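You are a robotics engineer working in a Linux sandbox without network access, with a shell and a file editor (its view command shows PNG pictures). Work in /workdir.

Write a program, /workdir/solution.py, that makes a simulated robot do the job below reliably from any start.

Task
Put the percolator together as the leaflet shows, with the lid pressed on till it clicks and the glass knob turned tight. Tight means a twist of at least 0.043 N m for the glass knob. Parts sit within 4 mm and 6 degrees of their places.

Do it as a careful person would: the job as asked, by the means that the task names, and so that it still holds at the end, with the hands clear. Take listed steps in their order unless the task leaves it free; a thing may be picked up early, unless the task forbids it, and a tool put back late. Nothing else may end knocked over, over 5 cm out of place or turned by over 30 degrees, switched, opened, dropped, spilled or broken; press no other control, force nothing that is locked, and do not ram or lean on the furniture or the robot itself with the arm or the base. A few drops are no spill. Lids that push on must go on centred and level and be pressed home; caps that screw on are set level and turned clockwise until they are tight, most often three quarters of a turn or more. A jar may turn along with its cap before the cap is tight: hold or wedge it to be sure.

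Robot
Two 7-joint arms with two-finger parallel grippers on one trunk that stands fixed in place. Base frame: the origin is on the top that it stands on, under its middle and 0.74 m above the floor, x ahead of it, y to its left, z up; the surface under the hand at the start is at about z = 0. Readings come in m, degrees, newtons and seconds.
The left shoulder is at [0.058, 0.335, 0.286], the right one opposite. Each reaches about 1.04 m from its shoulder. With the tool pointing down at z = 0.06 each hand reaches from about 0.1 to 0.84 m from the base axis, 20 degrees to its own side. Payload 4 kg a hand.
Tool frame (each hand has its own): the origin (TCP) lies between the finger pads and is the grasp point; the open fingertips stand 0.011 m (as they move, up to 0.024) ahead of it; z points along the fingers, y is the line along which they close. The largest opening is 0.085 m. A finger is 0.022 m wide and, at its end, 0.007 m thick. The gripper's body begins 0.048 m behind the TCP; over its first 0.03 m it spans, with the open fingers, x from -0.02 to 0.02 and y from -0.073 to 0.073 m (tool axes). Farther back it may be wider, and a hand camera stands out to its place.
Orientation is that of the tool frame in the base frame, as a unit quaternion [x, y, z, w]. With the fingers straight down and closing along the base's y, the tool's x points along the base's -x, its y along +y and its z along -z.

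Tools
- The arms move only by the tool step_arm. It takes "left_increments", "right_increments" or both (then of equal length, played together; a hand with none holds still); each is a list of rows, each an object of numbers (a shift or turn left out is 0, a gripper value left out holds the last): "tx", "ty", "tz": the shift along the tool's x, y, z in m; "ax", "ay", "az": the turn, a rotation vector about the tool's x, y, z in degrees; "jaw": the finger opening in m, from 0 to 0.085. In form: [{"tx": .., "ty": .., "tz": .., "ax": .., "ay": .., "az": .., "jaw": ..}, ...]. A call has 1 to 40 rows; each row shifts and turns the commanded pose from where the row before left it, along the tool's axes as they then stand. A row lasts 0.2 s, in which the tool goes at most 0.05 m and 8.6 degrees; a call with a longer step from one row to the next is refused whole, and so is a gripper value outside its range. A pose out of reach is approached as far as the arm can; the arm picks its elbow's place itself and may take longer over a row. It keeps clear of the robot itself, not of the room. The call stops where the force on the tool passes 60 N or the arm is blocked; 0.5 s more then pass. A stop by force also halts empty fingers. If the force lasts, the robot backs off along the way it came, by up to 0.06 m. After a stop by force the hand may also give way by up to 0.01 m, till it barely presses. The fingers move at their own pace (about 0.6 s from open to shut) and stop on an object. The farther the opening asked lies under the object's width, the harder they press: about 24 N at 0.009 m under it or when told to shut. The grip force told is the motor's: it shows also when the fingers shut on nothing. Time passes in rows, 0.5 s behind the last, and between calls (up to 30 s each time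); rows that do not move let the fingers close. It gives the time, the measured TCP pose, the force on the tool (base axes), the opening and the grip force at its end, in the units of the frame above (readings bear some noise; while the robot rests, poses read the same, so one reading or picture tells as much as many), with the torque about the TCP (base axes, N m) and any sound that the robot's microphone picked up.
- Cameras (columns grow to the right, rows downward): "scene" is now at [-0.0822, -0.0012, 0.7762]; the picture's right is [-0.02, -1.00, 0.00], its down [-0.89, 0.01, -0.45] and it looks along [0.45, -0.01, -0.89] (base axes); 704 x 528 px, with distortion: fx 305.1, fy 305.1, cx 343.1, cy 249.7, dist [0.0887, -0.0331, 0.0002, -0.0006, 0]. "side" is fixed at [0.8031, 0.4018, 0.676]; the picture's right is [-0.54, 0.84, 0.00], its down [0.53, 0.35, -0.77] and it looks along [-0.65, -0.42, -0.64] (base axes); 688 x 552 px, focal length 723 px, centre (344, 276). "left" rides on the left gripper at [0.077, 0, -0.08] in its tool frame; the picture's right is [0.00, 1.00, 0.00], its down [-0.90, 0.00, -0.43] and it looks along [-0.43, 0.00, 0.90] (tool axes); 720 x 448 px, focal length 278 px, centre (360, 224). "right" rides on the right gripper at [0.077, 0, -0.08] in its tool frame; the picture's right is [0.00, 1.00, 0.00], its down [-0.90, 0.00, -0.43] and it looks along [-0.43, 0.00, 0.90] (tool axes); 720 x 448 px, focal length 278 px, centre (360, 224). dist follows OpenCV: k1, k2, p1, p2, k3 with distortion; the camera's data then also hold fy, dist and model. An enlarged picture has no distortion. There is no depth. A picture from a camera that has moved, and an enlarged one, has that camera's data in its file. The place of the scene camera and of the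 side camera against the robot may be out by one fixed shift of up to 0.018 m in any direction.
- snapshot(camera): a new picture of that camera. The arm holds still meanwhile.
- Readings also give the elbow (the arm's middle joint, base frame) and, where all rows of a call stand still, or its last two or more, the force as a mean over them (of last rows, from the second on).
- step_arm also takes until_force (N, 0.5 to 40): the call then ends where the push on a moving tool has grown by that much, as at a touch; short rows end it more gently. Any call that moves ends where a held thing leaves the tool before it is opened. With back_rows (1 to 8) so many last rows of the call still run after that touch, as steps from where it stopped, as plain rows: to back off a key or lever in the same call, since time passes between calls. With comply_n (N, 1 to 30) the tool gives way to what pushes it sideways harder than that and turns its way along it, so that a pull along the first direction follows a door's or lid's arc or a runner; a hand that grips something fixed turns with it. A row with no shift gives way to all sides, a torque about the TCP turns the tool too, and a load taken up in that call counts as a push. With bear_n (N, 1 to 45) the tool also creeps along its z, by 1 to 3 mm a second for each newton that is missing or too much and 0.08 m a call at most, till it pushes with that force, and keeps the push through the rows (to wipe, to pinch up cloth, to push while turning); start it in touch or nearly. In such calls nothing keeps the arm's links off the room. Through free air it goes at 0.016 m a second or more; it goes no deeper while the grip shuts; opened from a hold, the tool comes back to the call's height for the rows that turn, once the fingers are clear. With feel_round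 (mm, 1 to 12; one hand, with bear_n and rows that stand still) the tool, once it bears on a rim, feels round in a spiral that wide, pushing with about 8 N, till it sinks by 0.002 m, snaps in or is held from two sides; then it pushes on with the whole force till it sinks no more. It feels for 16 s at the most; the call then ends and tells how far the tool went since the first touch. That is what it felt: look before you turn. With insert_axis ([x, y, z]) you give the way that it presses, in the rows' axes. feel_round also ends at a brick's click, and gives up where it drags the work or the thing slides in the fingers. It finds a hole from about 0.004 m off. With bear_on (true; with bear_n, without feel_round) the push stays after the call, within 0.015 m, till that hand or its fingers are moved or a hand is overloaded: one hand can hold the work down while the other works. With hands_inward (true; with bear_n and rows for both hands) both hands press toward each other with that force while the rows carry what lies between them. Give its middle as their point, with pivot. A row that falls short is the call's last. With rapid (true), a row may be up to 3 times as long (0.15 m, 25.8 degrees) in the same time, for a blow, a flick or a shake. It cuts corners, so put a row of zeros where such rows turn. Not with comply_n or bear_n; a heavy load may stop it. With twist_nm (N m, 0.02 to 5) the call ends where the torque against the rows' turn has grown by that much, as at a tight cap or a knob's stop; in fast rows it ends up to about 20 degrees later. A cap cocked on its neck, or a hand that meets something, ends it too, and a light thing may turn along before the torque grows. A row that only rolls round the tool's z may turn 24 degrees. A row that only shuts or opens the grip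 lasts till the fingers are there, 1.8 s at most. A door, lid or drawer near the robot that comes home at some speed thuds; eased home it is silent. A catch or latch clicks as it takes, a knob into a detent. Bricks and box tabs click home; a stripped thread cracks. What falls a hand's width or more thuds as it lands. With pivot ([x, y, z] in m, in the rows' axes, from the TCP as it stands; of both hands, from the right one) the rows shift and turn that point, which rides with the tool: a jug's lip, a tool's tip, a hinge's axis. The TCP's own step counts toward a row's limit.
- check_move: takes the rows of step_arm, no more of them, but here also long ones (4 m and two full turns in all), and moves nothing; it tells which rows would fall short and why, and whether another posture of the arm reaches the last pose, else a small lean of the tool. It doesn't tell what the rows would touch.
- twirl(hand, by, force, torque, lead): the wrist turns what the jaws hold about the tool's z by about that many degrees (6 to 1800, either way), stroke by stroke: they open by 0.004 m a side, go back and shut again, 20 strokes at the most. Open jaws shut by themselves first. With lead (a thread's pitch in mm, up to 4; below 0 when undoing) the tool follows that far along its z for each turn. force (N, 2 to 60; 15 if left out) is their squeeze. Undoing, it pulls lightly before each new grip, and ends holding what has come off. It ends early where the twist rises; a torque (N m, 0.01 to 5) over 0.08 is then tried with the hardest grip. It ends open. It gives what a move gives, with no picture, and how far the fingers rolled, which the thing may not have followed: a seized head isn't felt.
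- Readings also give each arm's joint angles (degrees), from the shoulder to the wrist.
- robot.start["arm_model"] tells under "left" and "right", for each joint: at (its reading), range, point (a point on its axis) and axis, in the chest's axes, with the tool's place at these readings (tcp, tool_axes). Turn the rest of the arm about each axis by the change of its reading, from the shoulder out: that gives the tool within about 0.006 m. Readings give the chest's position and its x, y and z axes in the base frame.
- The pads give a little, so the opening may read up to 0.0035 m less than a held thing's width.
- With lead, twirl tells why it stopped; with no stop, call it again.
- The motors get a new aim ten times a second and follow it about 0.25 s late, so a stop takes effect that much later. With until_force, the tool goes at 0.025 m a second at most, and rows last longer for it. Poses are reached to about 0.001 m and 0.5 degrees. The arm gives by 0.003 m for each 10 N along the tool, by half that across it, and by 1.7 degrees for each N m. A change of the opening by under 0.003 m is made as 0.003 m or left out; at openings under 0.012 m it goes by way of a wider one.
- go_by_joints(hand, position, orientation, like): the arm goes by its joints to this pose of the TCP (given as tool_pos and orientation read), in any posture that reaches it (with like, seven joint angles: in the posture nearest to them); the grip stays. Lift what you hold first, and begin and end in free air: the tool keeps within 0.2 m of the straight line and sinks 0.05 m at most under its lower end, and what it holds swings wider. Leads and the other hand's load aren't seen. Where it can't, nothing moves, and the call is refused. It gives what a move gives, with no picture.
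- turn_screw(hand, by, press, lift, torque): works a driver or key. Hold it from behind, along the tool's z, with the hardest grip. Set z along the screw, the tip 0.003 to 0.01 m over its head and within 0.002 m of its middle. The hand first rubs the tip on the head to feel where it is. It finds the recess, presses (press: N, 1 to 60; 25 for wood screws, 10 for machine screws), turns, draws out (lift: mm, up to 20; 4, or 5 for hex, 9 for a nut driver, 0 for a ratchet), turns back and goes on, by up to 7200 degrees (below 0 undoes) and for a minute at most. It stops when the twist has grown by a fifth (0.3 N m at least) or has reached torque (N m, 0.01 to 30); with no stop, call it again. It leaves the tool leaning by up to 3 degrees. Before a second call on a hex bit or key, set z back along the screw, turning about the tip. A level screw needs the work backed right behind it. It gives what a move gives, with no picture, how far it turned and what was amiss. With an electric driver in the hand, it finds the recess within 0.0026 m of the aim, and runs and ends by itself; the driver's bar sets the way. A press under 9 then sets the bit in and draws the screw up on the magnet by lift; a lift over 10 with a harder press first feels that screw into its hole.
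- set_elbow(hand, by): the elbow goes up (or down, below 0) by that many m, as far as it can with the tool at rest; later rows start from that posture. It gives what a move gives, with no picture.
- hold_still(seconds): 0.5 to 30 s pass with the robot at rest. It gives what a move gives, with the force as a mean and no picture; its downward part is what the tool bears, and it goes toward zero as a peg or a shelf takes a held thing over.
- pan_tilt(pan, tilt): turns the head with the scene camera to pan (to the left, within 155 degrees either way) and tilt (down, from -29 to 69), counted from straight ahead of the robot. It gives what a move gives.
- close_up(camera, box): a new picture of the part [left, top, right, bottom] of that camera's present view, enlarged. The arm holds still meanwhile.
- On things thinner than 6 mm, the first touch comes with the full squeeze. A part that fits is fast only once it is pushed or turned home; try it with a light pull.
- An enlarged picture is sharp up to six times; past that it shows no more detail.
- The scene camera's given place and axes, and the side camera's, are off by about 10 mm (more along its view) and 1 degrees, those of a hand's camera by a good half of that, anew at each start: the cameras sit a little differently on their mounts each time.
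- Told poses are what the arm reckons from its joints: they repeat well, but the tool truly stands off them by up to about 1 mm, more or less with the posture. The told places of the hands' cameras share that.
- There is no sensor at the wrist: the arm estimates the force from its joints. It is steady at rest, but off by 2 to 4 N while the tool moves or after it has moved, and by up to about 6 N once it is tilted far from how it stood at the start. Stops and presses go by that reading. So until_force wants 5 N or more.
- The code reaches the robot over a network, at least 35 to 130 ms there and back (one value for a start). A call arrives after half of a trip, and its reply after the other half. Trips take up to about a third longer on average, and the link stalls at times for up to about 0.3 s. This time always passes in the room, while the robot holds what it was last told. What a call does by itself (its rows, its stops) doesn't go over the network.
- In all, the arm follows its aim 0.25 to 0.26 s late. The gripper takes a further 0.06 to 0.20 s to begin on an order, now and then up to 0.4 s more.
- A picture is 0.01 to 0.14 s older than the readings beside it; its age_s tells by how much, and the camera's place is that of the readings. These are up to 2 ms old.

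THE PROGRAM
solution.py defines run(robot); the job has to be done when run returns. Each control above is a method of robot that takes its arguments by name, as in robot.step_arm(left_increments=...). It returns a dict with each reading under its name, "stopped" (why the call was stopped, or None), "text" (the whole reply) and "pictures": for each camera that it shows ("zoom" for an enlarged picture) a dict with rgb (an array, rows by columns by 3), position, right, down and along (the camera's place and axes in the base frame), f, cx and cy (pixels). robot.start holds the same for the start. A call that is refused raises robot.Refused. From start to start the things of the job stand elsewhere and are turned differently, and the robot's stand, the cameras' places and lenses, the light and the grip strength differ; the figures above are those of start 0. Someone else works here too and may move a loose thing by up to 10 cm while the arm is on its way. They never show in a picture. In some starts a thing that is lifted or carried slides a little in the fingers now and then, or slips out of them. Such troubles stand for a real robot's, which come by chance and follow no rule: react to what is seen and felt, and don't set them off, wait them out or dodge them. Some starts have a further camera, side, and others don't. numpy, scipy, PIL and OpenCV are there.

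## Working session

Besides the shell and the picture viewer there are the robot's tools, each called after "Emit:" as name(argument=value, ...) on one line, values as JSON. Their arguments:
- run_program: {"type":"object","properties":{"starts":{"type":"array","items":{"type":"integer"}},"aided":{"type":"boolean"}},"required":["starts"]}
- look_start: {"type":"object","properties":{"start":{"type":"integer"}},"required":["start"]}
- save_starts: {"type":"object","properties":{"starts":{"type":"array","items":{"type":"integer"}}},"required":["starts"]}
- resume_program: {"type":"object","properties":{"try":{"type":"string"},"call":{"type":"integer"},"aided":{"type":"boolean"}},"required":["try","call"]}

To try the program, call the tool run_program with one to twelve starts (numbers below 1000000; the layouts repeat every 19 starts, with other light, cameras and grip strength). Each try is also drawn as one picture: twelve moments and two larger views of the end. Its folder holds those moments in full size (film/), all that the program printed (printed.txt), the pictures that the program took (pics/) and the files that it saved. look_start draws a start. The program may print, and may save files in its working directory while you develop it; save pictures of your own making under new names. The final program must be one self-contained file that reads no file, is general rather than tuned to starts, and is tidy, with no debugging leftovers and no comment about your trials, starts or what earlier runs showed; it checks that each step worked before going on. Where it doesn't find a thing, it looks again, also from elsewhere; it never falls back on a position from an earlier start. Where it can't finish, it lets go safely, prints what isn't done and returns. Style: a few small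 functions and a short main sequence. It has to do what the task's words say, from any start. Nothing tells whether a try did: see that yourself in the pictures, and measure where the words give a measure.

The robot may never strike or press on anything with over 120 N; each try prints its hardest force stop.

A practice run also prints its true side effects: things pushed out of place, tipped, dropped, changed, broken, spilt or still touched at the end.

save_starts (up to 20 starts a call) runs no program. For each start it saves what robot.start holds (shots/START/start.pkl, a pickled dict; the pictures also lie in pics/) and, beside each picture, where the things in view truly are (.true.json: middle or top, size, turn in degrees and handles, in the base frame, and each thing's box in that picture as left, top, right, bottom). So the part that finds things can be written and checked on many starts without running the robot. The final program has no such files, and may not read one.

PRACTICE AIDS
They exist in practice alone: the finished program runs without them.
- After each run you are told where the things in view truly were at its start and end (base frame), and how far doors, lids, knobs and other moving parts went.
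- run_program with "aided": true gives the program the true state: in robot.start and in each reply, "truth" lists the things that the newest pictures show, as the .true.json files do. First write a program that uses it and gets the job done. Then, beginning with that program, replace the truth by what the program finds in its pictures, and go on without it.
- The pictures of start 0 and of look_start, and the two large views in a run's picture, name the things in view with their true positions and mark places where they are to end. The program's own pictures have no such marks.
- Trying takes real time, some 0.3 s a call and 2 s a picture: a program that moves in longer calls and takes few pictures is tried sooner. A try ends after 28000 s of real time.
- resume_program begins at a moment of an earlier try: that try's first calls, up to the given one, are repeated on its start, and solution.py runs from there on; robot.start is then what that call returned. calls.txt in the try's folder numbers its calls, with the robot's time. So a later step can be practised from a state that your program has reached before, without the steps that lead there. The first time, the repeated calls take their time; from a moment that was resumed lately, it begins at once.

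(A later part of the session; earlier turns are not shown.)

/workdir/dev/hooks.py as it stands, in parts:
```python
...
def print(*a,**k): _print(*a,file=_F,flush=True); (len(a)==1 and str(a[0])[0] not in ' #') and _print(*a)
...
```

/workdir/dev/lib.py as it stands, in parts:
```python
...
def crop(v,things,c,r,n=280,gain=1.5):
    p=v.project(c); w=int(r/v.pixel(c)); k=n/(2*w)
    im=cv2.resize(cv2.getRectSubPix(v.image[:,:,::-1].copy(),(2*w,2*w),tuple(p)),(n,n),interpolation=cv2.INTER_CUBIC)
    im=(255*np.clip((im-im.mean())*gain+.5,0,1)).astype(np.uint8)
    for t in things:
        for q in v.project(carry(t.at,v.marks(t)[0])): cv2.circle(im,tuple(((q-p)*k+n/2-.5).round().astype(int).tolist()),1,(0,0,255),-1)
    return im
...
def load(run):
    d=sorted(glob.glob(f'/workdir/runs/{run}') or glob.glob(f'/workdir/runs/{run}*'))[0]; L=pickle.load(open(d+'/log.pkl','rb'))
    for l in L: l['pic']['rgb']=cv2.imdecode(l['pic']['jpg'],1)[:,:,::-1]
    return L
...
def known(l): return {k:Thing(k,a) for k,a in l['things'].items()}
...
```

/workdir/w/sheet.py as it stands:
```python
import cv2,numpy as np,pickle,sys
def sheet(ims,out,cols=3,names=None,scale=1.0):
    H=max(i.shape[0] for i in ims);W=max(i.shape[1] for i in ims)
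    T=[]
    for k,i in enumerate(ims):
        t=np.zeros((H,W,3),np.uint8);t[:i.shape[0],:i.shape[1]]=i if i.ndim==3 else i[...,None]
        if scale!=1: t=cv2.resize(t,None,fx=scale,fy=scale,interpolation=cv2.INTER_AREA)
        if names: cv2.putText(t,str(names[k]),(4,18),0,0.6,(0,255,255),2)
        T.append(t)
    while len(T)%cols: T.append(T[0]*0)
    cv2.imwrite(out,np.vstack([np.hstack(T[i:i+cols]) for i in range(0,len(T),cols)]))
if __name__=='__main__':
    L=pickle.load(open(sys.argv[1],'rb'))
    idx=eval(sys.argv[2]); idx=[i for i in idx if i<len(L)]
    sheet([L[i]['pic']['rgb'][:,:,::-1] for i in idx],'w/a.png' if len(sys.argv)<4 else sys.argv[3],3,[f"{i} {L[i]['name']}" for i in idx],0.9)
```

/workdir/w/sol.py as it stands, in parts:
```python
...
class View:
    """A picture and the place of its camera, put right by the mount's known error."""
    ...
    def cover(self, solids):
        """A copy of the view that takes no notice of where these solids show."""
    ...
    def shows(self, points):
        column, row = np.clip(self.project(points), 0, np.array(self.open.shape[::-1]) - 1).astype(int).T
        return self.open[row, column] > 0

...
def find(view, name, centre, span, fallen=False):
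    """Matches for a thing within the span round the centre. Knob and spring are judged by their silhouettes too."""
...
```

```bash
cd /workdir; cat src/a_shapes.py src/b_vision.py src/c_search.py
```

```text
"""Puts the percolator together: pump stem, spring, basket, filter disc, spreader plate, lid, glass knob.

Every part is a body of revolution. It is found by laying its outline over the edges in the pictures,
and the same shapes tell where the hands have room. Lengths are in m and angles in degrees.
"""
from collections import namedtuple
from contextlib import suppress
from copy import copy
from functools import lru_cache, partial
from itertools import pairwise, product

import cv2
import numpy as np
from numpy.linalg import inv, norm
from scipy.optimize import least_squares
from scipy.spatial import KDTree
from scipy.spatial.transform import Rotation

# ---------------------------------------------------------------- shapes

# Half sections as (radius, height) in mm, counterclockwise.
SECTIONS = {
    'pot': [(0, 0), (56, 0), (52.55, 129), (49.55, 129), (52.5, 4), (0, 4)],
    'stem': [(0, 0), (27.1, 0), (24.1, 7), (4.4, 13.5), (4.4, 41), (7.5, 41), (7.5, 44), (4.4, 44), (4.4, 138),
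             (3.5, 142), (2.6, 142), (2.6, 120), (0, 120)],
    'tip': [(2.6, 0), (4.3, 0), (4.4, 8), (3.5, 12), (2.6, 12)],
    'spring': [(5.1, 0), (6.6, 0), (6.7, 3.5), (6.75, 7.1), (6.75, 10.6), (6.7, 14.2), (6.6, 17.7), (5.1, 17.7)],
    'basket': [(5.3, 0), (41, 0), (41.3, 47.4), (42.5, 50), (39.9, 50), (38.5, 4), (6.7, 4), (6.7, 49), (5.5, 49)],
    'filter': [(7.8, 0), (36.1, 0), (36.1, 2), (10.7, 2), (10.7, 16), (7.8, 16)],
    'spreader': [(5.5, 0), (43.1, 0), (43.1, 2), (8.6, 2), (8.6, 14), (5.9, 14)],
    'lid': [(11.3, 15), (45.8, 7), (45.8, 0), (48, 0), (49.4, 7), (53.7, 7), (53.7, 9), (14.9, 18), (14.9, 28),
            (11.3, 28)],
    'knob': [(7, 0), (10.2, 0), (10.4, 8), (16.4, 8), (16.4, 24.2), (12, 31.2), (0, 31.2), (0, 28), (7, 24.2)],
}
# Chains of lines in mm, each with its radius: the pot's spout and handle, and the leaflet's sheet, which faces its -x.
WIRES = {
    'fittings': [(0, [(-51, 16, 129), (-74, 0, 129), (-51, -16, 129)]),
                 (7, [(56, 0, 110), (86, 0, 110), (96, 0, 103), (99, 0, 88), (99, 0, 66), (88, 0, 34)])],
    'leaflet': [(0, [(-96, -210, 3), (-96, 210, 3), (57, 210, 265), (57, -210, 265), (-96, -210, 3)])],
}
# The tilts at which a part can lie on the table.
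RESTS = {'stem': [0, 99], 'spring': [0, 90], 'basket': [0, 88, 180], 'filter': [0, 152, 180], 'spreader': [0, 161, 180],
         'lid': [0, 154, 180], 'knob': [0, 90, 122, 180]}
UP = np.array([0., 0., 1.])
STAR = np.vstack([np.eye(3), -np.eye(3)])


def unit(v):
    return v / (norm(v, axis=-1, keepdims=True) + 1e-12)


def pose(place=(0, 0, 0), yaw=0., pitch=0., roll=0.):
    matrix = np.eye(4)
    for axis, turn in ((2, yaw), (1, pitch), (0, roll)):
        if turn:
            matrix = matrix @ nudge(np.radians(turn) * np.eye(6)[3 + axis])
    matrix[:3, 3] = place
    return matrix


def nudge(change):
    """The pose for a shift (m) and a rotation vector (radians)."""
    matrix = np.eye(4)
    matrix[:3, :3], matrix[:3, 3] = cv2.Rodrigues(np.array(change[3:], float))[0], change[:3]
    return matrix


def carry(matrix, points):
    return np.asarray(points) @ matrix[:3, :3].T + matrix[:3, 3]


def heading(v):
    return np.degrees(np.arctan2(v[1], v[0]))


def wrap(degrees):
    return (degrees + 180) % 360 - 180


def angle(a, b):
    return np.degrees(np.arccos(np.clip(unit(a) @ unit(b), -1, 1)))


def along(corners, gap):
    """Points on a chain of straight lines, and the lines' directions there."""
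    rows = [np.r_[a + t * (b - a), unit(b - a)] for a, b in pairwise(corners)
            for n in [int(norm(b - a) / gap) + 1] for t in (np.arange(n) + .5) / n]
    return np.hsplit(np.array(rows), 2)


def ring(radius, height, count):
    a = np.linspace(0, 2 * np.pi, count, endpoint=False)
    return np.c_[radius * np.cos(a), radius * np.sin(a), height + 0 * a], np.c_[-np.sin(a), np.cos(a), 0 * a]


@lru_cache
def distance_table(name):
    """Signed distance to the section at 4 cells a mm, by height (from -50 mm) and radius."""
    solid = np.zeros((1000, 800), np.uint8)
    for side in (1, -1):
        corners = (np.array(SECTIONS[name]) * [side, 1] + [100, 50]) * 4
        cv2.fillPoly(solid, [np.round(corners * 16).astype(np.int32)], 1, shift=4)
    table = cv2.distanceTransform(1 - solid, cv2.DIST_L2, 5) - cv2.distanceTransform(solid, cv2.DIST_L2, 5)
    return (table[:, 400:] + 1) / 4000


@lru_cache
def shape(name):
    """A thing's section and wires, in m."""
    return (np.reshape(SECTIONS.get(name, []), (-1, 2)) / 1000,
            [(radius / 1000, np.array(corners) / 1000) for radius, corners in WIRES.get(name, [])])


@lru_cache
def skin(name):
    """Points all over a thing's surface."""
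    section, wires = shape(name)
    if name == 'leaflet':
        side = along(np.vstack([wires[0][1][1:3], (0.096, 0, 0.003)]) * [1, 0, 1], 0.012)[0]
        return np.vstack([side + [0, y, 0] for y in np.linspace(-0.21, 0.21, 36)])
    if wires:
        return np.vstack([along(corners, 0.004)[0] + radius * way for radius, corners in wires for way in STAR])
    steps = along(np.vstack([section, section[0]]), 0.008)[0]
    return np.vstack([ring(r, h, int(r / 0.001) + 6)[0] for r, h in np.vstack([section, steps])])


class Thing:
    """A named shape at a pose. Its z is its axis, from the middle of its foot upward."""

    def __init__(self, name, at=np.eye(4), match=0.):
        self.name, self.at, self.match = name, at, match
        self.section, self.wires = shape(name)
        extent = [*self.section] + [(norm(corner[:2]), corner[2]) for _, corners in self.wires for corner in corners]
        self.radius, self.height = np.max(extent, 0)
        self.size = np.hypot(self.radius, self.height / 2)
        self.foot, self.axis = at[:3, 3], at[:3, 2]
        self.middle, self.top = self.foot + self.axis * self.height / 2, self.foot + self.axis * self.height
        self.tilt = angle(self.axis, UP)
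        self.lies = 30 < self.tilt < 150

    def moved(self, by):
        return Thing(self.name, by @ self.at, self.match)

    def points(self):
        return carry(self.at, skin(self.name))

    def pieces(self):
        """Convex sets of points that together make up the thing."""
        rings = [ring(r, h, 24)[0] for r, h in self.section]
        pieces = [np.vstack(pair) for pair in pairwise(rings)]
        pieces += [np.vstack(corners + 1.3 * radius * STAR[:, None]) for radius, corners in self.wires]
        return [carry(self.at, piece) for piece in pieces]

    def distance(self, points):
        local = carry(inv(self.at), points)
        row, column = (local[..., 2] + 0.05) * 4000, np.hypot(local[..., 0], local[..., 1]) * 4000
        i, j = np.clip(row, 0, 999), np.minimum(column, 399)
        beyond = np.hypot(row - i, column - j) / 4000
        return distance_table(self.name)[(i + .5).astype(int), (j + .5).astype(int)] + beyond

    def outline(self, eye, gap):
        """Points and directions, in the thing's own frame, of its edges as seen from the eye."""
        eye, glass, lines = carry(inv(self.at), eye), self.name == 'knob', []
        for radius, corners in self.wires:
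            points, ways = along(corners, gap / 2)
            lines += [(points + side * unit(np.cross(ways, eye - points)), ways) for side in {radius, -radius}]
        for (r0, h0), (r, h), (r1, h1) in zip(np.roll(self.section, 1, 0), self.section, np.roll(self.section, -1, 0)):
            if r > 0 and (glass or (r - r0) * (h1 - h) > (h - h0) * (r1 - r)):
                points, ways = ring(r, h, int(2 * np.pi * (r + 0.2 * self.size) / gap))
                out, up = points[:, :2] @ eye[:2] / r - r, eye[2] - h
                facing = (out * (h - h0) > up * (r - r0)) | (out * (h1 - h) > up * (r1 - r))
                lines.append((points[facing], ways[facing]))
            if abs(h1 - h) > 0.003 and r + r1 > 0 and (glass or h1 > h):
                cosine = (r + (r1 - r) / (h1 - h) * (eye[2] - h)) / norm(eye[:2])
                for side in (1, -1) if abs(cosine) < 1 else ():
                    turn = pose(yaw=heading(eye) + side * np.degrees(np.arccos(cosine)))
                    lines.append(along(carry(turn, [(r, 0, h), (r1, 0, h1)]), gap))
        points, ways = map(np.vstack, zip(*lines))
        shown = ~hidden(points, eye, [Thing(self.name)], 2 * self.size)
        return points[shown], ways[shown]


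def lying(name, middle, yaw, tilt):
    """A thing with its middle here, tilted toward the yaw."""
    return Thing(name, pose(middle, yaw, tilt) @ pose(-Thing(name).middle))


def hidden(points, eye, solids, depth=0.16):
    """Which of the points the solids hide from the eye."""
    opaque = [solid for solid in solids if len(solid.section) and solid.name != 'knob']
    if not opaque:
        return np.zeros(len(points), bool)
    rays = points[:, None] + unit(eye - points)[:, None] * np.arange(0.0008, depth, 0.001)[:, None]
    return np.any([solid.distance(rays).min(1) < 0 for solid in opaque], 0)


def fingertip(opening):
    """How far the fingertips stand ahead of the tool's origin."""
    return 0.024 - 9 * (opening / 2 - 0.005) ** 2


class Hand:
    """The gripper, its camera and the wrist as boxes, mirrored in the tool's y."""

    def __init__(self, at, opening):
        self.at = at
        g, t = 500 * opening, 1000 * fingertip(opening)
        self.boxes = np.array([
            [(-11, g, t - 38), (11, g + 7, t)], [(-8, g, t - 40), (8, g + 14, t - 7)],
            [(-19, g, t - 54), (19, g + 19, t - 40)], [(-19, 6, -48), (19, g + 33, t - 52)],
            [(-20, -9, -80), (20, 73, -48)], [(-40, -9, -150), (40, 62, -78)], [(-48, -9, -330), (48, 48, -150)],
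            [(-56, -9, -125), (-30, 17, -85)], [(30, -9, -120), (98, 20, -84)], [(30, -9, -205), (85, 46, -150)],
        ]) / 1000

    def distance(self, points):
        local = carry(inv(self.at), points)[..., None, :]
        local[..., 1] = abs(local[..., 1])
        return np.maximum(self.boxes[:, 0] - local, local - self.boxes[:, 1]).max(-1).min(-1)

    def pieces(self):
        corners = np.array([list(product(*box.T)) for box in self.boxes])
        return carry(self.at, np.vstack([corners, corners * [1, -1, 1]]))

    def lowest(self):
        """The height of the lowest corner behind the fingers."""
        return self.pieces().reshape(2, -1, 8, 3)[:, 2:, :, 2].min()


# ---------------------------------------------------------------- seeing

FAINT = 1.5e-4  # squared contrast at which an edge counts half
STRONG = 2e-3  # the same for edges as strong as those of bright wire
ROUGH = 1e-4  # how far a thing's radius may differ from its shape's


class View:
    """A picture and the place of its camera, put right by the mount's known error."""

    def __init__(self, picture, mount=np.eye(4)):
        self.told = pose(picture['position'])
        self.told[:3, :3] = Rotation.from_matrix(np.c_[picture['right'], picture['down'], picture['along']]).as_matrix()
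        self.to_camera = inv(self.told @ mount)
        self.eye = (self.told @ mount)[:3, 3]
        self.f, self.centre = float(picture['f']), np.array([picture['cx'], picture['cy']]) - 0.5
        self.image = np.sqrt(picture['rgb'].astype(np.float32) / 255 + 0.02)
        self.open, self.fields, self.gain = np.zeros(self.image.shape[:2], np.uint8), {}, 1
        self.open[4:-4, 4:-4] = 1

    def cover(self, solids):
        """A copy of the view that takes no notice of where these solids show."""
        view = copy(self)
        view.open = self.open.copy()
        for piece in (piece for solid in solids for piece in solid.pieces()):
            if carry(self.to_camera, piece)[:, 2].min() > 0.01:
                hull = cv2.convexHull(self.project(piece).astype(np.int32))
                cv2.fillConvexPoly(view.open, hull, 0)
                cv2.polylines(view.open, [hull], True, 0, 5)
        return view

    def suited(self, name):
        """A copy of the view in which the faint edges of the glass knob count as much as those of other things."""
        view = copy(self)
        view.gain = 3 if name == 'knob' else 1
        return view

    def project(self, points):
        local = carry(self.to_camera, points)
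        return local[..., :2] / np.maximum(local[..., 2:], 0.01) * self.f + self.centre

    def pixel(self, point):
        """The size of a pixel at that point."""
        return max(carry(self.to_camera, point)[2], 0.01) / self.f

    def shows(self, points):
        column, row = np.clip(self.project(points), 0, np.array(self.open.shape[::-1]) - 1).astype(int).T
        return self.open[row, column] > 0

    def normals(self, points, ways):
        return unit(self.project(points + 1e-4 * ways) - self.project(points))[:, ::-1] * [1, -1]

    def field(self, blur):
        """Squared contrast, with the edge's direction as a doubled angle, and the same squashed to 0..1."""
        key = blur, gain = round(max(blur, 1) * 2) / 2, self.gain
        if key not in self.fields:
            if len(self.fields) > 1:
                del self.fields[next(iter(self.fields))]
            smooth = cv2.GaussianBlur(self.image, (0, 0), blur)
            smooth += 1.5 * (smooth - smooth.mean(2, keepdims=True))
            x, y = (cv2.Sobel(smooth, -1, *way, scale=gain * blur / 8) for way in ((1, 0), (0, 1)))
            field = np.dstack([(x * x - y * y).sum(2), (2 * x * y).sum(2)])
            self.fields[key] = field, field / (norm(field, axis=2, keepdims=True) + FAINT)
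        return self.fields[key]

    def edges(self, points, ways, reach):
        """For each point the edge next to it: its pixel, its normal, its strength (0..1) and its doubt in pixels."""
        size = self.pixel(points.mean(0))
        span, normals = max(reach / size, 1.5), self.normals(points, ways)
        steps = np.linspace(-span, span, 41)
        pixels = self.project(points)[:, None] + normals[:, None] * steps[:, None]
        field = self.field(max(span / 8, 0.00015 / size))[0]
        across = (cv2.remap(field, pixels.astype(np.float32), None, cv2.INTER_CUBIC) * doubled(normals)[:, None]).sum(2)
        peak = (across[:, 1:-1] > across[:, :-2]) & (across[:, 1:-1] >= across[:, 2:])
        contrast = np.sqrt(np.maximum(across[:, 1:-1], 0)) * peak
        best = (contrast / (contrast + 0.03) * np.exp(-1.5 * (steps[1:-1] / span) ** 2)).argmax(1)
        rows = np.arange(len(points))
        squared = contrast[rows, best] ** 2
        return pixels[rows, best + 1], normals, squared / (squared + FAINT), np.full(len(points), span / 3)

    def sample(self, image, weights, points, shifts):
        """For each shift, the weighted sum of the image's values at the points."""
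        points, sums = np.float32(carry(self.to_camera, points)), []
        for moves in np.array_split(np.float32(shifts @ self.to_camera[:3, :3].T), len(shifts) // 5000 + 1):
            x, y, z = (points[:, k] + moves[:, k, None] for k in range(3))
            column, row = (self.f * u / np.maximum(z, 0.01) + c for u, c in zip((x, y), self.centre.tolist()))
< truncated lines 315-359 >
...rmals[:, 1]]


def fit(thing, views, slack, reach, span=0., solids=(), frame=np.eye(4)):
    """The thing, drawn onto the edges within reach of its outline, with how well it then matches them.

    The slack (three shifts in mm, three turns in degrees) is given in the frame's axes and holds the change back.
    A second edge close by can trap the outline, so the fit also starts from the best shifts within the span.
    """
    seen = [(view.suited(thing.name), *view.marks(thing, solids)) for view in views]
    seen = [sight for sight in seen if len(sight[1]) > 15]
    if not seen:
        return Thing(thing.name, thing.at)
    frame = np.c_[frame[:, :3], [*thing.middle, 1]]
    slack = np.r_[np.divide(slack[:3], 1000), np.radians(slack[3:]), ROUGH / thing.radius]
    local, most_shown = inv(frame) @ thing.at, max(share for *_, share in seen)
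    if thing.name == 'spring' and views[-1].pixel(thing.middle) < 0.00025 and not solids:
        return fit_coil(thing, views, slack, max(span, 0.003), frame)

    def outlines(change):
        at, swell = frame @ nudge((change * slack)[:6]) @ local, change[6] * slack[6]
        return at, [(view, carry(at, points + swell * (points - UP * thing.height / 2)), ways @ at[:3, :3].T)
                    for view, points, ways, _ in seen]

    def across(change, normals):
        return (np.vstack([view.project(points) for view, points, _ in outlines(change)[1]]) * normals).sum(1)

    def drawn(change):
        for near in np.geomspace(max(reach, 0.0006), 0.0006, 4):
            found = [view.edges(points, ways, near) for view, points, ways in outlines(change)[1]]
            pixels, normals, strength, doubt = map(np.concatenate, zip(*found))
            lie = across(change, normals)
            slope = np.array([across(change + step, normals) - lie for step in 1e-3 * np.eye(7)]) * 1e3 / doubt
            miss = (lie - (pixels * normals).sum(1)) / doubt
            for _ in range(6):
                weighted = slope * strength / (1 + miss ** 2) / 4
                step = np.linalg.solve(weighted @ slope.T + np.eye(7), weighted @ miss + change)
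                change, miss = change - step, miss - step @ slope
        at, lines = outlines(change)
        return Thing(thing.name, at, scores(thing, lines, 0.0003, np.zeros((1, 3)))[0] * min(1, 2 * most_shown))

    starts = np.zeros((1, 3))
    if span:
        steps = [np.linspace(-far, far, 2 * min(int(far / 0.0005), 10) + 1) for far in np.minimum(span, 3 * slack[:3])]
        shifts = np.stack(np.meshgrid(*steps), -1).reshape(-1, 3)
        met = scores(thing, outlines(np.zeros(7))[1], max(span / 15, 0.0003), shifts @ frame[:3, :3].T, 150)
        starts = np.vstack([starts, peaks(shifts, met - 8 * norm(shifts, axis=1), 0.0015, 2)[0]])
    fits = [drawn(np.r_[start / slack[:3].clip(1e-9), np.zeros(4)]) for start in starts]
    return max(fits, key=lambda other: other.match - 5 * norm(other.middle - thing.middle))


def fit_coil(thing, views, slack, span, frame):
    """From close by, the spring is full of edges that would draw an outline astray. So all poses near it are tried."""
    ray, steps = unit(thing.middle - views[-1].eye), np.arange(-span, span, 0.00025)
    across = unit(np.cross(ray, thing.axis))
    shifts = np.stack(np.meshgrid(steps, steps, np.arange(-0.008, 0.0085, 0.001)), -1).reshape(-1, 3)
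    shifts = shifts @ [across, np.cross(ray, across), ray]
    strange = ((shifts @ frame[:3, :3] / slack[:3]) ** 2).sum(1)
    shifts, strange, fits = shifts[strange < 12], strange[strange < 12], []
    for turn in np.arange(-15, 16, 5) if slack[3:6].any() else [0]:
        turned = thing.moved(frame @ nudge(np.radians(turn) * np.eye(6)[3 + slack[3:6].argmax()]) @ inv(frame))
        met = np.mean([view.enclosure(turned, shifts) for view in views], 0) - 0.015 * strange - 0.004 * abs(turn)
        fits.append(Thing(thing.name, pose(shifts[met.argmax()]) @ turned.at, met.max()))
    return max(fits, key=lambda other: other.match)


def scores(thing, lines, grain, shifts, most=5000):
    """The agreement over several views, at about so many points in each at most.

    The rings of a lying stem would fit any straight edge, so its flanks have to show as well.
    """
    means, split = [], thing.name == 'stem' and thing.lies
    for flanks in (False, True):
        kind = [(view, points[some], ways[some]) for view, points, ways in lines
                for some in [((abs(ways @ thing.axis) > 0.5) & split) == flanks] if some.any()]
        if kind:
            met = [view.agreement(points[::n], ways[::n], grain, shifts)
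                   for view, points, ways in kind for n in [len(points) // most + 1]]
            means.append(np.average(met, 0, [len(points) for _, points, _ in kind]))
    return means[0] if len(means) == 1 else np.sqrt(np.clip(means, 0, 1).prod(0))


def peaks(shifts, met, gap, count):
    """The best shifts that lie this far apart, and their scores."""
    met, chosen = met.copy(), []
    while len(chosen) < count and met.max() > -1:
        chosen.append((shifts[met.argmax()], met.max()))
        met[norm(shifts - chosen[-1][0], axis=1) < gap] = -1
    return list(zip(*chosen))


def scan(view, thing, shifts, grain):
    """The thing at those of the shifts where its outline meets most edges."""
    points, ways = thing.outline(view.eye, thing.size / 8)
    lines = [(view.suited(thing.name), carry(thing.at, points), ways @ thing.at[:3, :3].T)]
    shifts = shifts[np.argsort(-scores(thing, lines, grain, shifts, 40))[:max(len(shifts) // 30, 50)]]
    return [Thing(thing.name, pose(shift) @ thing.at, score)
            for shift, score in zip(*peaks(shifts, scores(thing, lines, grain, shifts), 2 * grain, 2))]


def apart(things, gap, count):
    """The best matches, leaving out those that repeat a better one."""
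    kept = []
    for thing in sorted(things, key=lambda thing: -thing.match):
        if len(kept) < count and all(norm(thing.foot - old.foot) + norm(thing.top - old.top) > gap for old in kept):
            kept.append(thing)
    return kept


def rests(name, more={}):
    """The tilts at which a thing can lie still, each with the height of its middle."""
    section = shape(name)[0] - [0, Thing(name).height / 2]
    return [(tilt, (section @ [np.sin(a), -np.cos(a)]).max())
            for tilt in RESTS.get(name, [0]) + more.get(name, []) for a in [np.radians(tilt)]]


def grid(centre, span, step):
    steps = np.arange(-span, span + step / 2, step)
    return np.stack(np.meshgrid(steps + centre[0], steps + centre[1], 0), -1).reshape(-1, 3)


def search(view, name, centre, span, tilts):
    """Candidates for a thing at one of these rests, within the span round the centre."""
    half = span / (int(span / (0.1 * view.eye[2])) + 1)  # Within a cell this small, the outline hardly changes.
    found = []
    for tilt, height in tilts:
        model = lying(name, UP * (0.004 + height), 0, tilt)
        grain = max(model.radius / 20 if model.lies else model.size / 25, view.pixel(np.r_[centre[:2], 0]))
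        yaws = np.linspace(0, 360, int(2 * model.size / grain) if 1 < tilt < 179 else 1, endpoint=False)
        cells = [cell for cell in grid(centre, span - half, 2 * half)
                 if view.shows(grid(cell, half, half / 2) + UP * height).any()]
        shifts = grid((0, 0), half, 1.5 * grain)
        found += apart([thing for cell, yaw in product(cells, yaws)
                        for thing in scan(view, model.moved(pose(cell, yaw)), shifts, grain)], 6 * grain, 4)
    return found


def from_above(view, centre, span, step):
    """The picture as a map of the plane in which small parts lie, with the map's places and where they are in view."""
    places = grid(centre, span, step) + UP * 0.016
    places = places.reshape(round(len(places) ** .5), -1, 3)
    pixels = view.project(places).astype(np.float32)
    top = cv2.remap(view.image, pixels, None, cv2.INTER_LINEAR, borderMode=cv2.BORDER_REPLICATE)
    return top, places, cv2.remap(view.open, pixels, None, cv2.INTER_NEAREST).astype(np.float32)


def greenness(image):
    return np.log(image + 0.05) @ np.float32([-0.7, 1, -0.3]) / 0.014


def spots(view, name, centre, span):
    """Places that are greener (the knob) or more glittering (the spring) than all round them, with a weight up to 1."""
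    top, places, shown = from_above(view, centre, span + 0.03, 0.001)
    size = Thing(name).size * 1000
    cue = greenness(top) if name == 'knob' else np.sqrt(abs(cv2.cornerMinEigenVal(top.mean(2), 5))) / 0.06
    share = cv2.GaussianBlur(shown, (0, 0), 0.3 * size)
    cue = np.where(share > 0.5, cv2.GaussianBlur(cue * shown, (0, 0), 0.3 * size) / (share + 1e-6), -np.inf)
    around = np.sort([np.roll(cue, step[:2].astype(int), (0, 1)) for step in ring(1.4 * size, 0, 16)[0]], 0)[-2]
    cue = np.where((share > 0.7) & (around > -np.inf), cue - np.maximum(around, -100), 0)
    if name == 'knob':
        cue *= cv2.GaussianBlur(top[..., 1], (0, 0), 0.3 * size) > 0.75 * np.percentile(top[..., 1], 85)
    peaks = (cue == cv2.dilate(cue, np.ones((25, 25)))) & (cue > 0.3)
    weights = np.minimum(cue[peaks], 1) ** (0.5 if name == 'knob' else 1)
    return [(weights[k], places[peaks][k]) for k in np.argsort(-cue[peaks])[:3]]


def silhouettes(view, name, spot):
    """For each rest of the knob or the spring, the poses that best cover the green or the glitter at the spot."""
    step = Thing(name).size / 20
    top, _, shown = from_above(view, spot, 40 * step, step)
    closed, opened = (cv2.morphologyEx(top.mean(2), way, np.ones((5, 5))) for way in (cv2.MORPH_CLOSE, cv2.MORPH_OPEN))
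    cue = greenness(top) if name == 'knob' else np.sqrt(closed - opened)
    cue = cv2.GaussianBlur(np.where(shown, cue, np.median(cue)), (0, 0), 0.8)

    def covering(thing):
        mask = np.zeros((57, 57), np.float32)
        for piece in thing.pieces():
            shadow = view.eye + (piece - view.eye) * (spot[2] - view.eye[2]) / (piece[:, 2:] - view.eye[2])
            cv2.fillConvexPoly(mask, cv2.convexHull(np.int32(((shadow - spot)[:, :2] / step + 28) * 16)), 1, shift=4)
        _, match, _, (x, y) = cv2.minMaxLoc(cv2.matchTemplate(cue, mask, cv2.TM_CCOEFF_NORMED))
        return Thing(name, pose(((x - 12) * step, (y - 12) * step, 0)) @ thing.at, match)

    for tilt, height in rests(name):
        yaws = range(0, 360 if name == 'knob' else 180, 10) if 1 < tilt < 179 else [0]
        yield from apart([covering(lying(name, (*spot[:2], 0.004 + height), yaw, tilt)) for yaw in yaws], 30 * step, 3)


def outside(spread, place):
    """How far a place lies outside the spread of points that are known to be over the table."""
    return max(0, -cv2.pointPolygonTest(spread, place[:2], True))


def bare_places(views, spread):
    """Places on the table, each with a cost that grows with the edges round it, the more so outside the spread."""
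    def cost(place):
        view = min(views, key=lambda view: norm(view.project(place) - np.array(view.open.shape[::-1]) / 2))
        pixels = np.float32(view.project(grid(place, 0.04, 0.002))[None])
        contrast = np.percentile(norm(cv2.remap(view.field(2)[0], pixels, None, cv2.INTER_LINEAR), axis=2), 98) ** .5
        return 400 * contrast + (200 + 8000 * contrast) * outside(spread, place)

    places = [(cost(place), place) for place in grid((0.65, 0), 0.45, 0.05)]
    return [(price + 30 * norm(place - [0.35, 0, 0]), place) for price, place in places if price < 45]


def refit(thing, views, reach, span):
    """The fit of a thing at rest. Only wide parts can lean on something, and only lying ones have a heading."""
    lean = 3 if thing.size > 0.03 and thing.name != 'pot' else 0
    return fit(thing, views, (5, 5, 5, lean, lean, 10 * thing.lies), reach, span)


def find(view, name, centre, span, fallen=False):
    """Matches for a thing within the span round the centre. Knob and spring are judged by their silhouettes too."""
    def fitted(thing):
        return refit(thing, [view], thing.size / 30, thing.size / 8)

    if name in ('knob', 'spring'):
        return [Thing(name, thing.at, weight * rough.match * max(thing.match, 0) ** .5)
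                for weight, spot in spots(view, name, centre, span)
                for rough in silhouettes(view, name, spot) for thing in [fitted(rough)]]
    found = [fitted(thing) for thing in search(view, name, centre, span, rests(name)[:None if fallen else 1])]
    lengths = [len(thing.outline(view.eye, thing.size / 22)[0]) for thing in found]
    # A rest that accounts for fewer edges counts less.
    return [Thing(name, thing.at, thing.match * (length / max(lengths)) ** .5) for thing, length in zip(found, lengths)]


def best(things):
    return max(things, key=lambda thing: thing.match, default=None)


def seen(thing):
    """Whether a match is good enough to go by."""
    return thing is not None and thing.match > (0.28 if thing.name == 'spring' else 0.35)


def find_fittings(views, pot, solids, yaw=None):
    """The pot's spout and handle, which tell how it is turned. A known yaw holds unless they show clearly."""
    def tried(other):
        thing = Thing('fittings', pose(pot.foot, other))
        marks = [(view, *view.marks(thing, [pot, *solids])[:2]) for view in views]
        met = sum(view.agreement(carry(thing.at, points), ways @ thing.at[:3, :3].T, 0.002)[0] * len(points)
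                  for view, points, ways in marks if len(points))
        strange = yaw is not None and abs(wrap(other - yaw)) > 25
        return met / (1 + sum(len(mark[1]) for mark in marks)) ** .5 - 2 * strange

    clearness, rough = max((tried(other), other) for other in range(0, 360, 3))
    if clearness < 3 and yaw is not None:
        return Thing('fittings', pose(pot.foot, yaw))
    return fit(Thing('fittings', pose(pot.foot, rough)), views, (0, 0, 0, 0, 0, 3), 0.003, solids=[pot, *solids])


def find_pot(view, centre, span):
    """The pot, when the camera's distance is in doubt. Many are tried, as one edge of the rim passes for the other."""
    rough = search(view, 'pot', centre, span, [(0, height) for height in np.arange(0.03, 0.1, 0.01)])
    pot = best(refit(thing, [view], 0.003, 0.01) for thing in apart(rough, 0.015, 5))
    return pot and best(fit(pot.moved(pose(share * (pot.top - view.eye))), [view], (5, 5, 10, 1, 1, 0), 0.0015, 0.003)
                        for share in np.linspace(-0.075, 0.075, 11))


def find_leaflet(wide, views):
    """The leaflet is tried wherever its printed side would face the wide view."""
    found = [thing for yaw, z in product(range(-120, 121, 4), np.linspace(-0.04, 0.04, 5))
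             for thing in scan(wide, Thing('leaflet', pose((0.5, 0, z), yaw)), grid((0, 0), 0.45, 0.01), 0.006)
             if angle(thing.at[:3, :3] @ [-0.86, 0, 0.5], wide.eye - thing.middle) < 70]
    rough = [fit(thing, [wide], (20, 20, 10, 0, 0, 5), 0.02) for thing in apart(found, 0.03, 10)]
    return best(fit(thing, views, (20, 20, 10, 1, 1, 3), 0.01) for thing in apart(rough, 0.01, 4))
```

View /workdir/w/a.png

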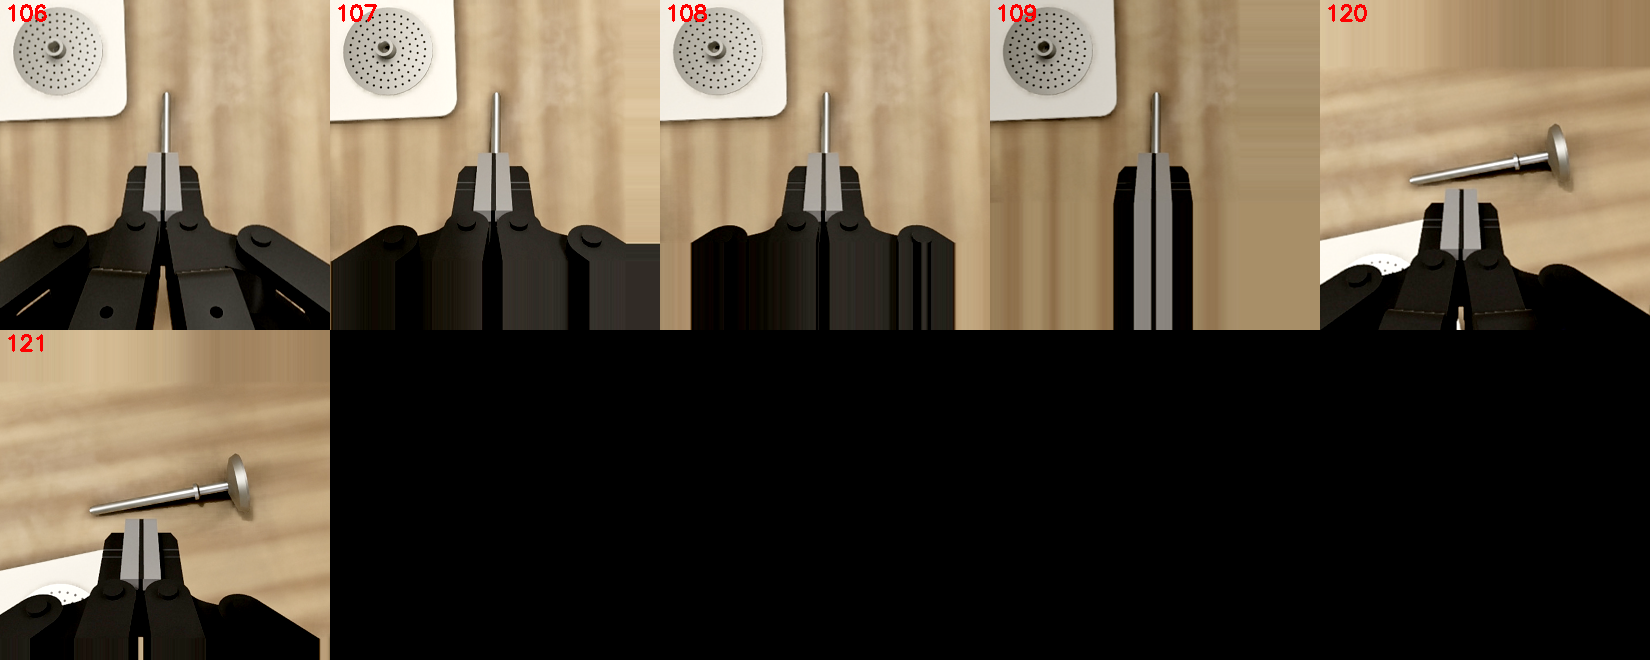

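```bash
cd /workdir; export OMP_NUM_THREADS=1 OPENBLAS_NUM_THREADS=1; cat dev/t_plan.py dev/t_mc.py; grep -h CHECK runs/02[2-7]*/dev.txt | sed 's/short by.*degrees/../' | sort | uniq -c | sort -rn | head -20
```

```text
from lib import *
def bench(s):
    class R: pass
    R.start=pickle.load(open(f'/workdir/shots/{s}/start.pkl','rb'))
    b=Bench(R); T=true(s)
    for k,t in T.items():
        if k=='leaflet': b.things[k]=Thing(k,pose(t['c']*[1,1,0],t['yaw']+90))
        elif k=='pot': b.things[k]=Thing(k,pose(t['c']*[1,1,0])); b.things['fittings']=Thing('fittings',pose(t['c']*[1,1,0],t['yaw']))
        else:
            yaw={(6,'knob'):-100,(10,'spring'):90}.get((s%19,k),0)
            b.things[k]=Thing(k,pose(t['c'],yaw,t['tilt'])@pose(-Thing(k).middle))
    d=[x for x in SURVEY if int(x.split('start')[1])%19==s%19][0]
    b.places=bare_places([View(l['pic']) for l in pickle.load(open(d+'/log.pkl','rb'))[1:]],b.spread())
    return b
def plan(b,name,aims=ONWARD):
    P=Planner(name,b.arms,b.stack(),b.places,b.obstacles); return P.easiest(b.things[name],aims) or P.easiest(b.things[name],ASIDE)
def clear(b,name):
    points = b.things[name].points()
    for gap, other in sorted((other.distance(points).min(), other.name) for other in b.others() if other.name in PARTS):
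        if other != name and gap < 0.07 and (p := plan(b,other,ASIDE)): return p
if __name__=='__main__':
  for s in eval(sys.argv[1]):
    b=bench(s); out=f'{s:2d}'; t0=time.time()
    for name in PARTS:
        for k in range(4):
            p=plan(b,name)
            if not p: out+=f' {name} NONE'; break
            g=attitude(p.grasp); out+=f" |{name[:3]} {p.arm.name[0]} {g[0]:.0f},{g[1]:.0f}"
            new=p.part.moved(p.goal@inv(p.grasp))
            if p.aim=='into pot': out+=f" d{(new.foot[2]-PARTS[name].seat)*1e3:.0f}"; break
            b.things[name]=new; out+=f' ->t{new.tilt:.0f} {np.round(attitude(p.goal)[:2])} {new.foot.round(2)}'
        t=b.things.pop(name); b.done.append(name)
    print(out,f'{time.time()-t0:.0f}s',flush=True)
from t_plan import *
from multiprocessing import Pool
def one(seed):
    rng=np.random.default_rng(seed); s=seed%19; b=bench(s); name=list(PARTS)[rng.integers(7)] if len(sys.argv)<4 else sys.argv[3]; fallen=sys.argv[2]=='fallen'
    if fallen and len(sys.argv)<4: name=['stem','spring','basket','knob'][rng.integers(4)]
    for k in PARTS:
        if k==name: break
        t=b.things.pop(k); b.done.append(k)
    t0=b.things.pop(name); pts=b.obstacles(b.arms[0])
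    while True:
        a=rng.uniform(0,6.283); c=t0.middle[:2]+rng.uniform(0.05,0.1)*np.array([np.cos(a),np.sin(a)])
        R=rests(name); tilt,h=R[rng.integers(1,len(R))] if fallen else R[0]
        if name=='basket' and fallen: tilt,h=R[1]
        t=Thing(name,pose((*c,h),rng.uniform(0,360),tilt)@pose(-Thing(name).middle))
        if t.distance(pts).min()>0.005 and min(norm(c-x.middle[:2])-x.radius for x in b.others('leaflet','fittings'))>t.radius and min(norm(c-x.shoulder[:2]) for x in b.arms)>0.07+t.radius: break
    b.things[name]=t; out=f'{seed} L{s} {name} {c.round(2)} t{tilt} h{heading(t.axis):.0f}'; t0=time.time()
    for k in range(6):
        p=plan(b,name) or clear(b,name)
        if not p: out+=' NONE'; break
        g=attitude(p.grasp); out+=f" |{p.arm.name[0]} {g[0]:.0f},{g[1]:.0f}"
        new=p.part.moved(p.goal@inv(p.grasp))
        if p.aim=='into pot': out+=f" d{(new.foot[2]-PARTS[name].seat)*1e3:.0f}"; break
        out+=f' {new.name[:3]} b{BANDS[new.name].index(p.band)}->t{new.tilt:.0f} {new.foot[:2].round(2)}'
        b.things[new.name]=Thing(new.name,pose(new.middle*[1,1,0])) if round(new.tilt) in TIPPED.get(new.name,[]) else new
    else: out+=' LOOP'
    return out+f' {time.time()-t0:.0f}s'
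if __name__=='__main__':
    with Pool(2) as p:
        for o in p.imap(one,eval(sys.argv[1])): print(o,flush=True)
      5    CHECK right hand would fall short: row 20 (row 20: joint 6 at its end (1 is at the shoulder); ..; another posture of the arm reaches the last pose)
      4    CHECK right hand would fall short: row 12, 20 (row 12: joint 6 at its end (1 is at the shoulder); ..; another posture of the arm reaches the last pose)
      4    CHECK left hand would fall short: row 12, 13, 19, 20 (row 12: joint 6 at its end (1 is at the shoulder); ..; another posture of the arm reaches the last pose)
      2    CHECK left hand would fall short: row 24, 25, 26, 27, 28 (row 24: joint 1 at its end (1 is at the shoulder); ..; another posture of the arm reaches the last pose)
      1    CHECK right hand would fall short: row 27, 28 (row 27: the arm would meet the robot's body; ..; another posture of the arm reaches the last pose)
      1    CHECK left hand would fall short: row 23, 24, 25, 26, 27, 28 (row 23: joint 4 at its end (1 is at the shoulder); ..; another posture of the arm reaches the last pose)
```

```bash
cd /workdir; export OMP_NUM_THREADS=1 OPENBLAS_NUM_THREADS=1; cat dev/lib.py; sed -n 1,20p runs/027_start63/dev.txt | cut -c1-150; sed -n 85,135p src/b_vision.py
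```

```text
import sys,pickle,glob,json,time,types
sys.path[:0]=['/workdir/w']
from sheet import sheet
import numpy as np,cv2
cv2.setNumThreads(1)
def source(): return ''.join(open(f).read() for f in sorted(glob.glob('/workdir/src/*.py')))
open('/workdir/w/sol.py','w').write(source())
from sol import *
import sol
NAME={'stem':'pump stem','spring':'basket spring','basket':'coffee basket','filter':'filter disc','spreader':'spreader plate','lid':'percolator lid','knob':'glass knob','pot':'percolator pot','leaflet':'percolator leaflet'}
def true(start):
    T={}
    for s in (start%19,start%19+19):
      for f in glob.glob(f'/workdir/shots/{s}/pics/*.true.json'):
        for t in json.load(open(f))['things']: T[t['name']]=t
    out={k:T[n] for k,n in NAME.items() if n in T}
    for k,t in out.items():
        t['c']=np.array(t['centre'])
        if k=='pot': a=np.radians(t['yaw']); t['c']=t['c']-0.0175*np.array([np.cos(a),np.sin(a),0])
    return out
def draw(view,things,im=None,col=(0,0,255)):
    if im is None: im=(255*np.clip(view.image,0,1)**1.5).astype(np.uint8)[:,:,::-1].copy()
    for t in things:
        for p in view.project(carry(t.at,view.marks(t)[0])): cv2.circle(im,tuple(np.round(p*16).astype(int).tolist()),10,col,-1,cv2.LINE_AA,4)
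    return im
def mountof(x):
    m=np.eye(4); m[:3,:3]=Rotation.from_rotvec(x[:3]).as_matrix().T; m[:3,3]=x[3:6]; return m
def tool(r,h):
    T=np.eye(4);T[:3,:3]=Rotation.from_quat(r[h+'_orientation']).as_matrix();T[:3,3]=r[h+'_tool_pos']; return T
SURVEY=sorted(glob.glob('/workdir/runs/01[34]_start*'),key=lambda s:int(s.split('start')[1]))
def crop(v,things,c,r,n=280,gain=1.5):
    p=v.project(c); w=int(r/v.pixel(c)); k=n/(2*w)
    im=cv2.resize(cv2.getRectSubPix(v.image[:,:,::-1].copy(),(2*w,2*w),tuple(p)),(n,n),interpolation=cv2.INTER_CUBIC)
    im=(255*np.clip((im-im.mean())*gain+.5,0,1)).astype(np.uint8)
    for t in things:
        for q in v.project(carry(t.at,v.marks(t)[0])): cv2.circle(im,tuple(((q-p)*k+n/2-.5).round().astype(int).tolist()),1,(0,0,255),-1)
    return im
def tile(s,c):
    L=pickle.load(open([x for x in SURVEY if x.endswith('start%d'%s)][0]+'/log.pkl','rb'))
    return min([View(l['pic']) for l in L[1:]],key=lambda v:norm(v.project(c)-[352,262]))
def load(run):
    d=sorted(glob.glob(f'/workdir/runs/{run}') or glob.glob(f'/workdir/runs/{run}*'))[0]; L=pickle.load(open(d+'/log.pkl','rb'))
    for l in L: l['pic']['rgb']=cv2.imdecode(l['pic']['jpg'],1)[:,:,::-1]
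    return L
def view(l,cover=True):
    if l['cam']=='scene': return View(l['pic'])
    at,op,mount,held=l['arms'][l['cam']]; v=View(l['pic'],mount)
    return v.cover([Hand(at,op)]) if cover else v
def held(l):
    at,op,mount,h=l['arms'][l['cam']]; return Thing(h[0],at@h[1])
def known(l): return {k:Thing(k,a) for k,a in l['things'].items()}
def truth(l,k):
    return next((t for t in l['truth'] or [] if t['name']==NAME[k]),None)
np.set_printoptions(suppress=True,linewidth=200)
def polar(v,at,h,r0,r1,n=160,m=720,gain=2):
    a=np.linspace(0,2*np.pi,m,endpoint=False)+np.radians(heading(carry(inv(at),v.eye))); r=np.linspace(r1,r0,n)[:,None]/1e3
    P=carry(at,np.dstack([r*np.cos(a),r*np.sin(a),h/1e3+0*r*a]))
    im=cv2.remap(v.image[:,:,::-1].copy(),v.project(P).astype(np.float32),None,cv2.INTER_CUBIC)
    im=(255*np.clip((im-im.mean())*gain+.5,0,1)).astype(np.uint8)
    for k in range(int(np.ceil(r0)),int(r1)+1):
        y=int(round((r1-k)/(r1-r0)*(n-1)))
        for x in range(0,m,90): cv2.line(im,(x,y),(x+6,y),(0,0,255),1)
        cv2.putText(im,str(k),(8,y+4),0,.35,(0,255,255),1)
    return im
def old(run,i):
    C=pickle.load(open('/workdir/w/cal8.pkl','rb')); l=_old(run)[i]; return View(l['pic'],mountof(C[l['hand']])),l
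@lru_cache
def _old(run): return pickle.load(open(f'/workdir/runs/{run}_start4/log.pkl','rb'))
def centre(v,z=0.016):
    h,w=v.open.shape; d=inv(v.to_camera)[:3,:3]@np.r_[(np.array([w/2,h/2])-v.centre)/v.f,1]; return v.eye+d*(z-v.eye[2])/d[2]
## prepare () call 0 t 0 pic 0
 survey[7] 
      leaflet m0.96 [502.4, 277.9, 11.0] t0.7
      pot m0.00 [533.4, 33.7, 9.7] t0.0 err[-1.6, 8.7, 9.2] tt0
      fittings m0.84 [533.4, 33.7, 9.7] t0.0
 calibrate[14] left [0.8, 10.6, -15.7] [0.08, -0.08, -0.02] res 0.31 pot m0.00 [534.6, 23.9, 0.0] t0.0 err[-0.4, -1.1, -0.5] tt0
 calibrate[21] right [-1.9, -4.6, 5.0] [0.16, -0.22, -0.11] res 0.15 pot m0.00 [534.4, 24.0, 0.0] t0.0 err[-0.6, -1.0, -0.5] tt0
 survey[29] 
      leaflet m0.96 [503.5, 268.2, 0.8] t0.7
      pot m0.00 [534.4, 24.0, 0.0] t0.0 err[-0.6, -1.0, -0.5] tt0
      fittings m0.68 [534.4, 24.0, 0.0] t0.0
      basket m0.83 [311.4, -55.6, 4.7] t0.2 err[2.3, -2.6, -3.3] tt0
      lid m0.67 [860.0, -65.6, 4.9] t0.3 err[6.9, 2.4, -3.1] tt0
      filter m0.85 [195.6, -98.9, 3.4] t0.4 err[2.5, -3.9, -4.6] tt0
      spreader m0.82 [288.9, -42.2, 3.0] t1.8 err[-425.9, 55.8, -5.0] tt0
      stem m0.71 [213.0, 63.5, 1.4] t0.1 err[1.9, -2.4, -6.6] tt0
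      knob m0.49 [687.0, 153.9, 20.3] t90.0 err[-4.6, -1.1, 2.3] tt122
      spring m0.54 [363.5, 57.6, 3.0] t0.0 err[2.5, -1.4, -5.2] tt0
 prepare[29] drift [1.0, -9.7, -10.2]
## put_in ('stem',) call 53 t 105 pic 30
        points, sums = np.float32(carry(self.to_camera, points)), []
        for moves in np.array_split(np.float32(shifts @ self.to_camera[:3, :3].T), len(shifts) // 5000 + 1):
            x, y, z = (points[:, k] + moves[:, k, None] for k in range(3))
            column, row = (self.f * u / np.maximum(z, 0.01) + c for u, c in zip((x, y), self.centre.tolist()))
            sums.append(cv2.remap(image, column, row, cv2.INTER_LINEAR).reshape(len(moves), -1) @ np.float32(weights))
        return np.concatenate(sums)

    def agreement(self, points, ways, grain, shifts=np.zeros((1, 3))):
        """For each shift, how well the picture's edges run along these lines: about 0 by chance, 1 at best."""
        field = self.field(grain / self.pixel(points.mean(0)))[1] * self.open[..., None]
        return self.sample(field, doubled(self.normals(points, ways)).ravel() / len(points), points, shifts)

    def marks(self, thing, solids=()):
        """The part of a thing's outline that is in plain view, and its share of what the solids leave free."""
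        points, ways = thing.outline(self.eye, thing.size / 22)
        placed = carry(thing.at, points)
        due = ~hidden(placed, self.eye, solids)
        shown = due & self.shows(placed)
        return points[shown], ways[shown], shown.sum() / max(due.sum(), 1)

    def enclosure(self, coil, shifts):
        """For each shift, the agreement of a coil's rings, the outermost above all, less the edges just outside it."""
        points, ways = coil.outline(self.eye, coil.size / 10)
        points, rings, ways = carry(coil.at, points), abs(ways[:, 2]) < 0.5, ways @ coil.at[:3, :3].T
        pixels, size = np.float32(self.project(points)), self.pixel(coil.middle)
        hull = cv2.convexHull(pixels)
        rim = np.array([cv2.pointPolygonTest(hull, pixel, True) for pixel in pixels.tolist()]) < 1e-4 / size
        out = unit(np.cross(ways, self.eye - points))
        out *= np.sign(((points - coil.middle) * out).sum(1, keepdims=True))
        outside = np.vstack([(points + gap * out)[rim] for gap in (0.0006, 0.0012)])
        contrast = norm(self.field(0.00015 / size)[0], axis=2) * self.open
        score = self.sample(contrast / (contrast + STRONG), np.full(len(outside), -0.7 / len(outside)), outside, shifts)
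        for weight, some in ((0.7, rim), (0.35, ~rim)):
            if (some := some & rings & self.shows(points)).any():
                score += weight * self.agreement(points[some], ways[some], 0.00015, shifts)
        return score

    def evidence(self, thing, solids):
        """The agreement of those of a thing's edges that the solids alone would not show."""
        others = [carry(solid.at, solid.outline(self.eye, 0.001)[0]) for solid in solids]
        others = np.vstack([points[~hidden(points, self.eye, solids)] for points in others])
        points, ways, _ = self.marks(thing, solids)
        points, ways = carry(thing.at, points), ways @ thing.at[:3, :3].T
        own = KDTree(self.project(others)).query(self.project(points))[0] * self.pixel(thing.middle) > 0.0013
        return self.agreement(points[own], ways[own], 0.0003)[0] if own.any() else 0


def doubled(normals):
    return np.c_[normals[:, 0] ** 2 - normals[:, 1] ** 2, 2 * normals[:, 0] * normals[:, 1]]
```

```bash
cd /workdir/dev; export OMP_NUM_THREADS=1 OPENBLAS_NUM_THREADS=1; cat > t_x.py <<'E'
from lib import *
L=load('027_start63'); K=known(L[30]); ims=[]
for l in L[23:29]:
    v=View({**l['pic'],'position':l['pic']['position']+np.array([1.0,-9.7,-10.2])/1e3})
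    for c in (K['spreader'].middle,np.array([.715,-.098,.015])):
        if v.shows(c[None])[0]:
            ims.append(crop(v,[K['spreader']],c,0.09,400)); ims.append(crop(v,[],c,0.09,400))
            print([(round(t.match,2),t.foot.round(3)) for t in find(v.cover([K['basket'],K['lid'],K['filter']]),'spreader',c,0.03)][:3])
while len(ims)%4: ims.append(0*ims[0])
cv2.imwrite('/workdir/w/a.png',np.vstack([np.hstack(ims[i:i+4]) for i in range(0,len(ims),4)]))
E
python3 t_x.py; grep -h "spreader m.*err" ../runs/02[2-7]*/dev.txt | grep "^      " | awk -F'err\\[' '{split($2,a,","); if (a[1]>20||a[1]<-20) print}' | wc -l; grep -l "spreader m.*err\[-\?[0-9][0-9][0-9]" ../runs/02[2-7]*/dev.txt
```

```text
[(np.float64(0.83), array([ 0.289, -0.042,  0.003]))]
[(np.float64(0.63), array([ 0.717, -0.096,  0.008]))]
[(np.float64(0.65), array([ 0.723, -0.097,  0.003]))]
11
../runs/023_start6/dev.txt
../runs/027_start63/dev.txt
../runs/027_start82/dev.txt
```

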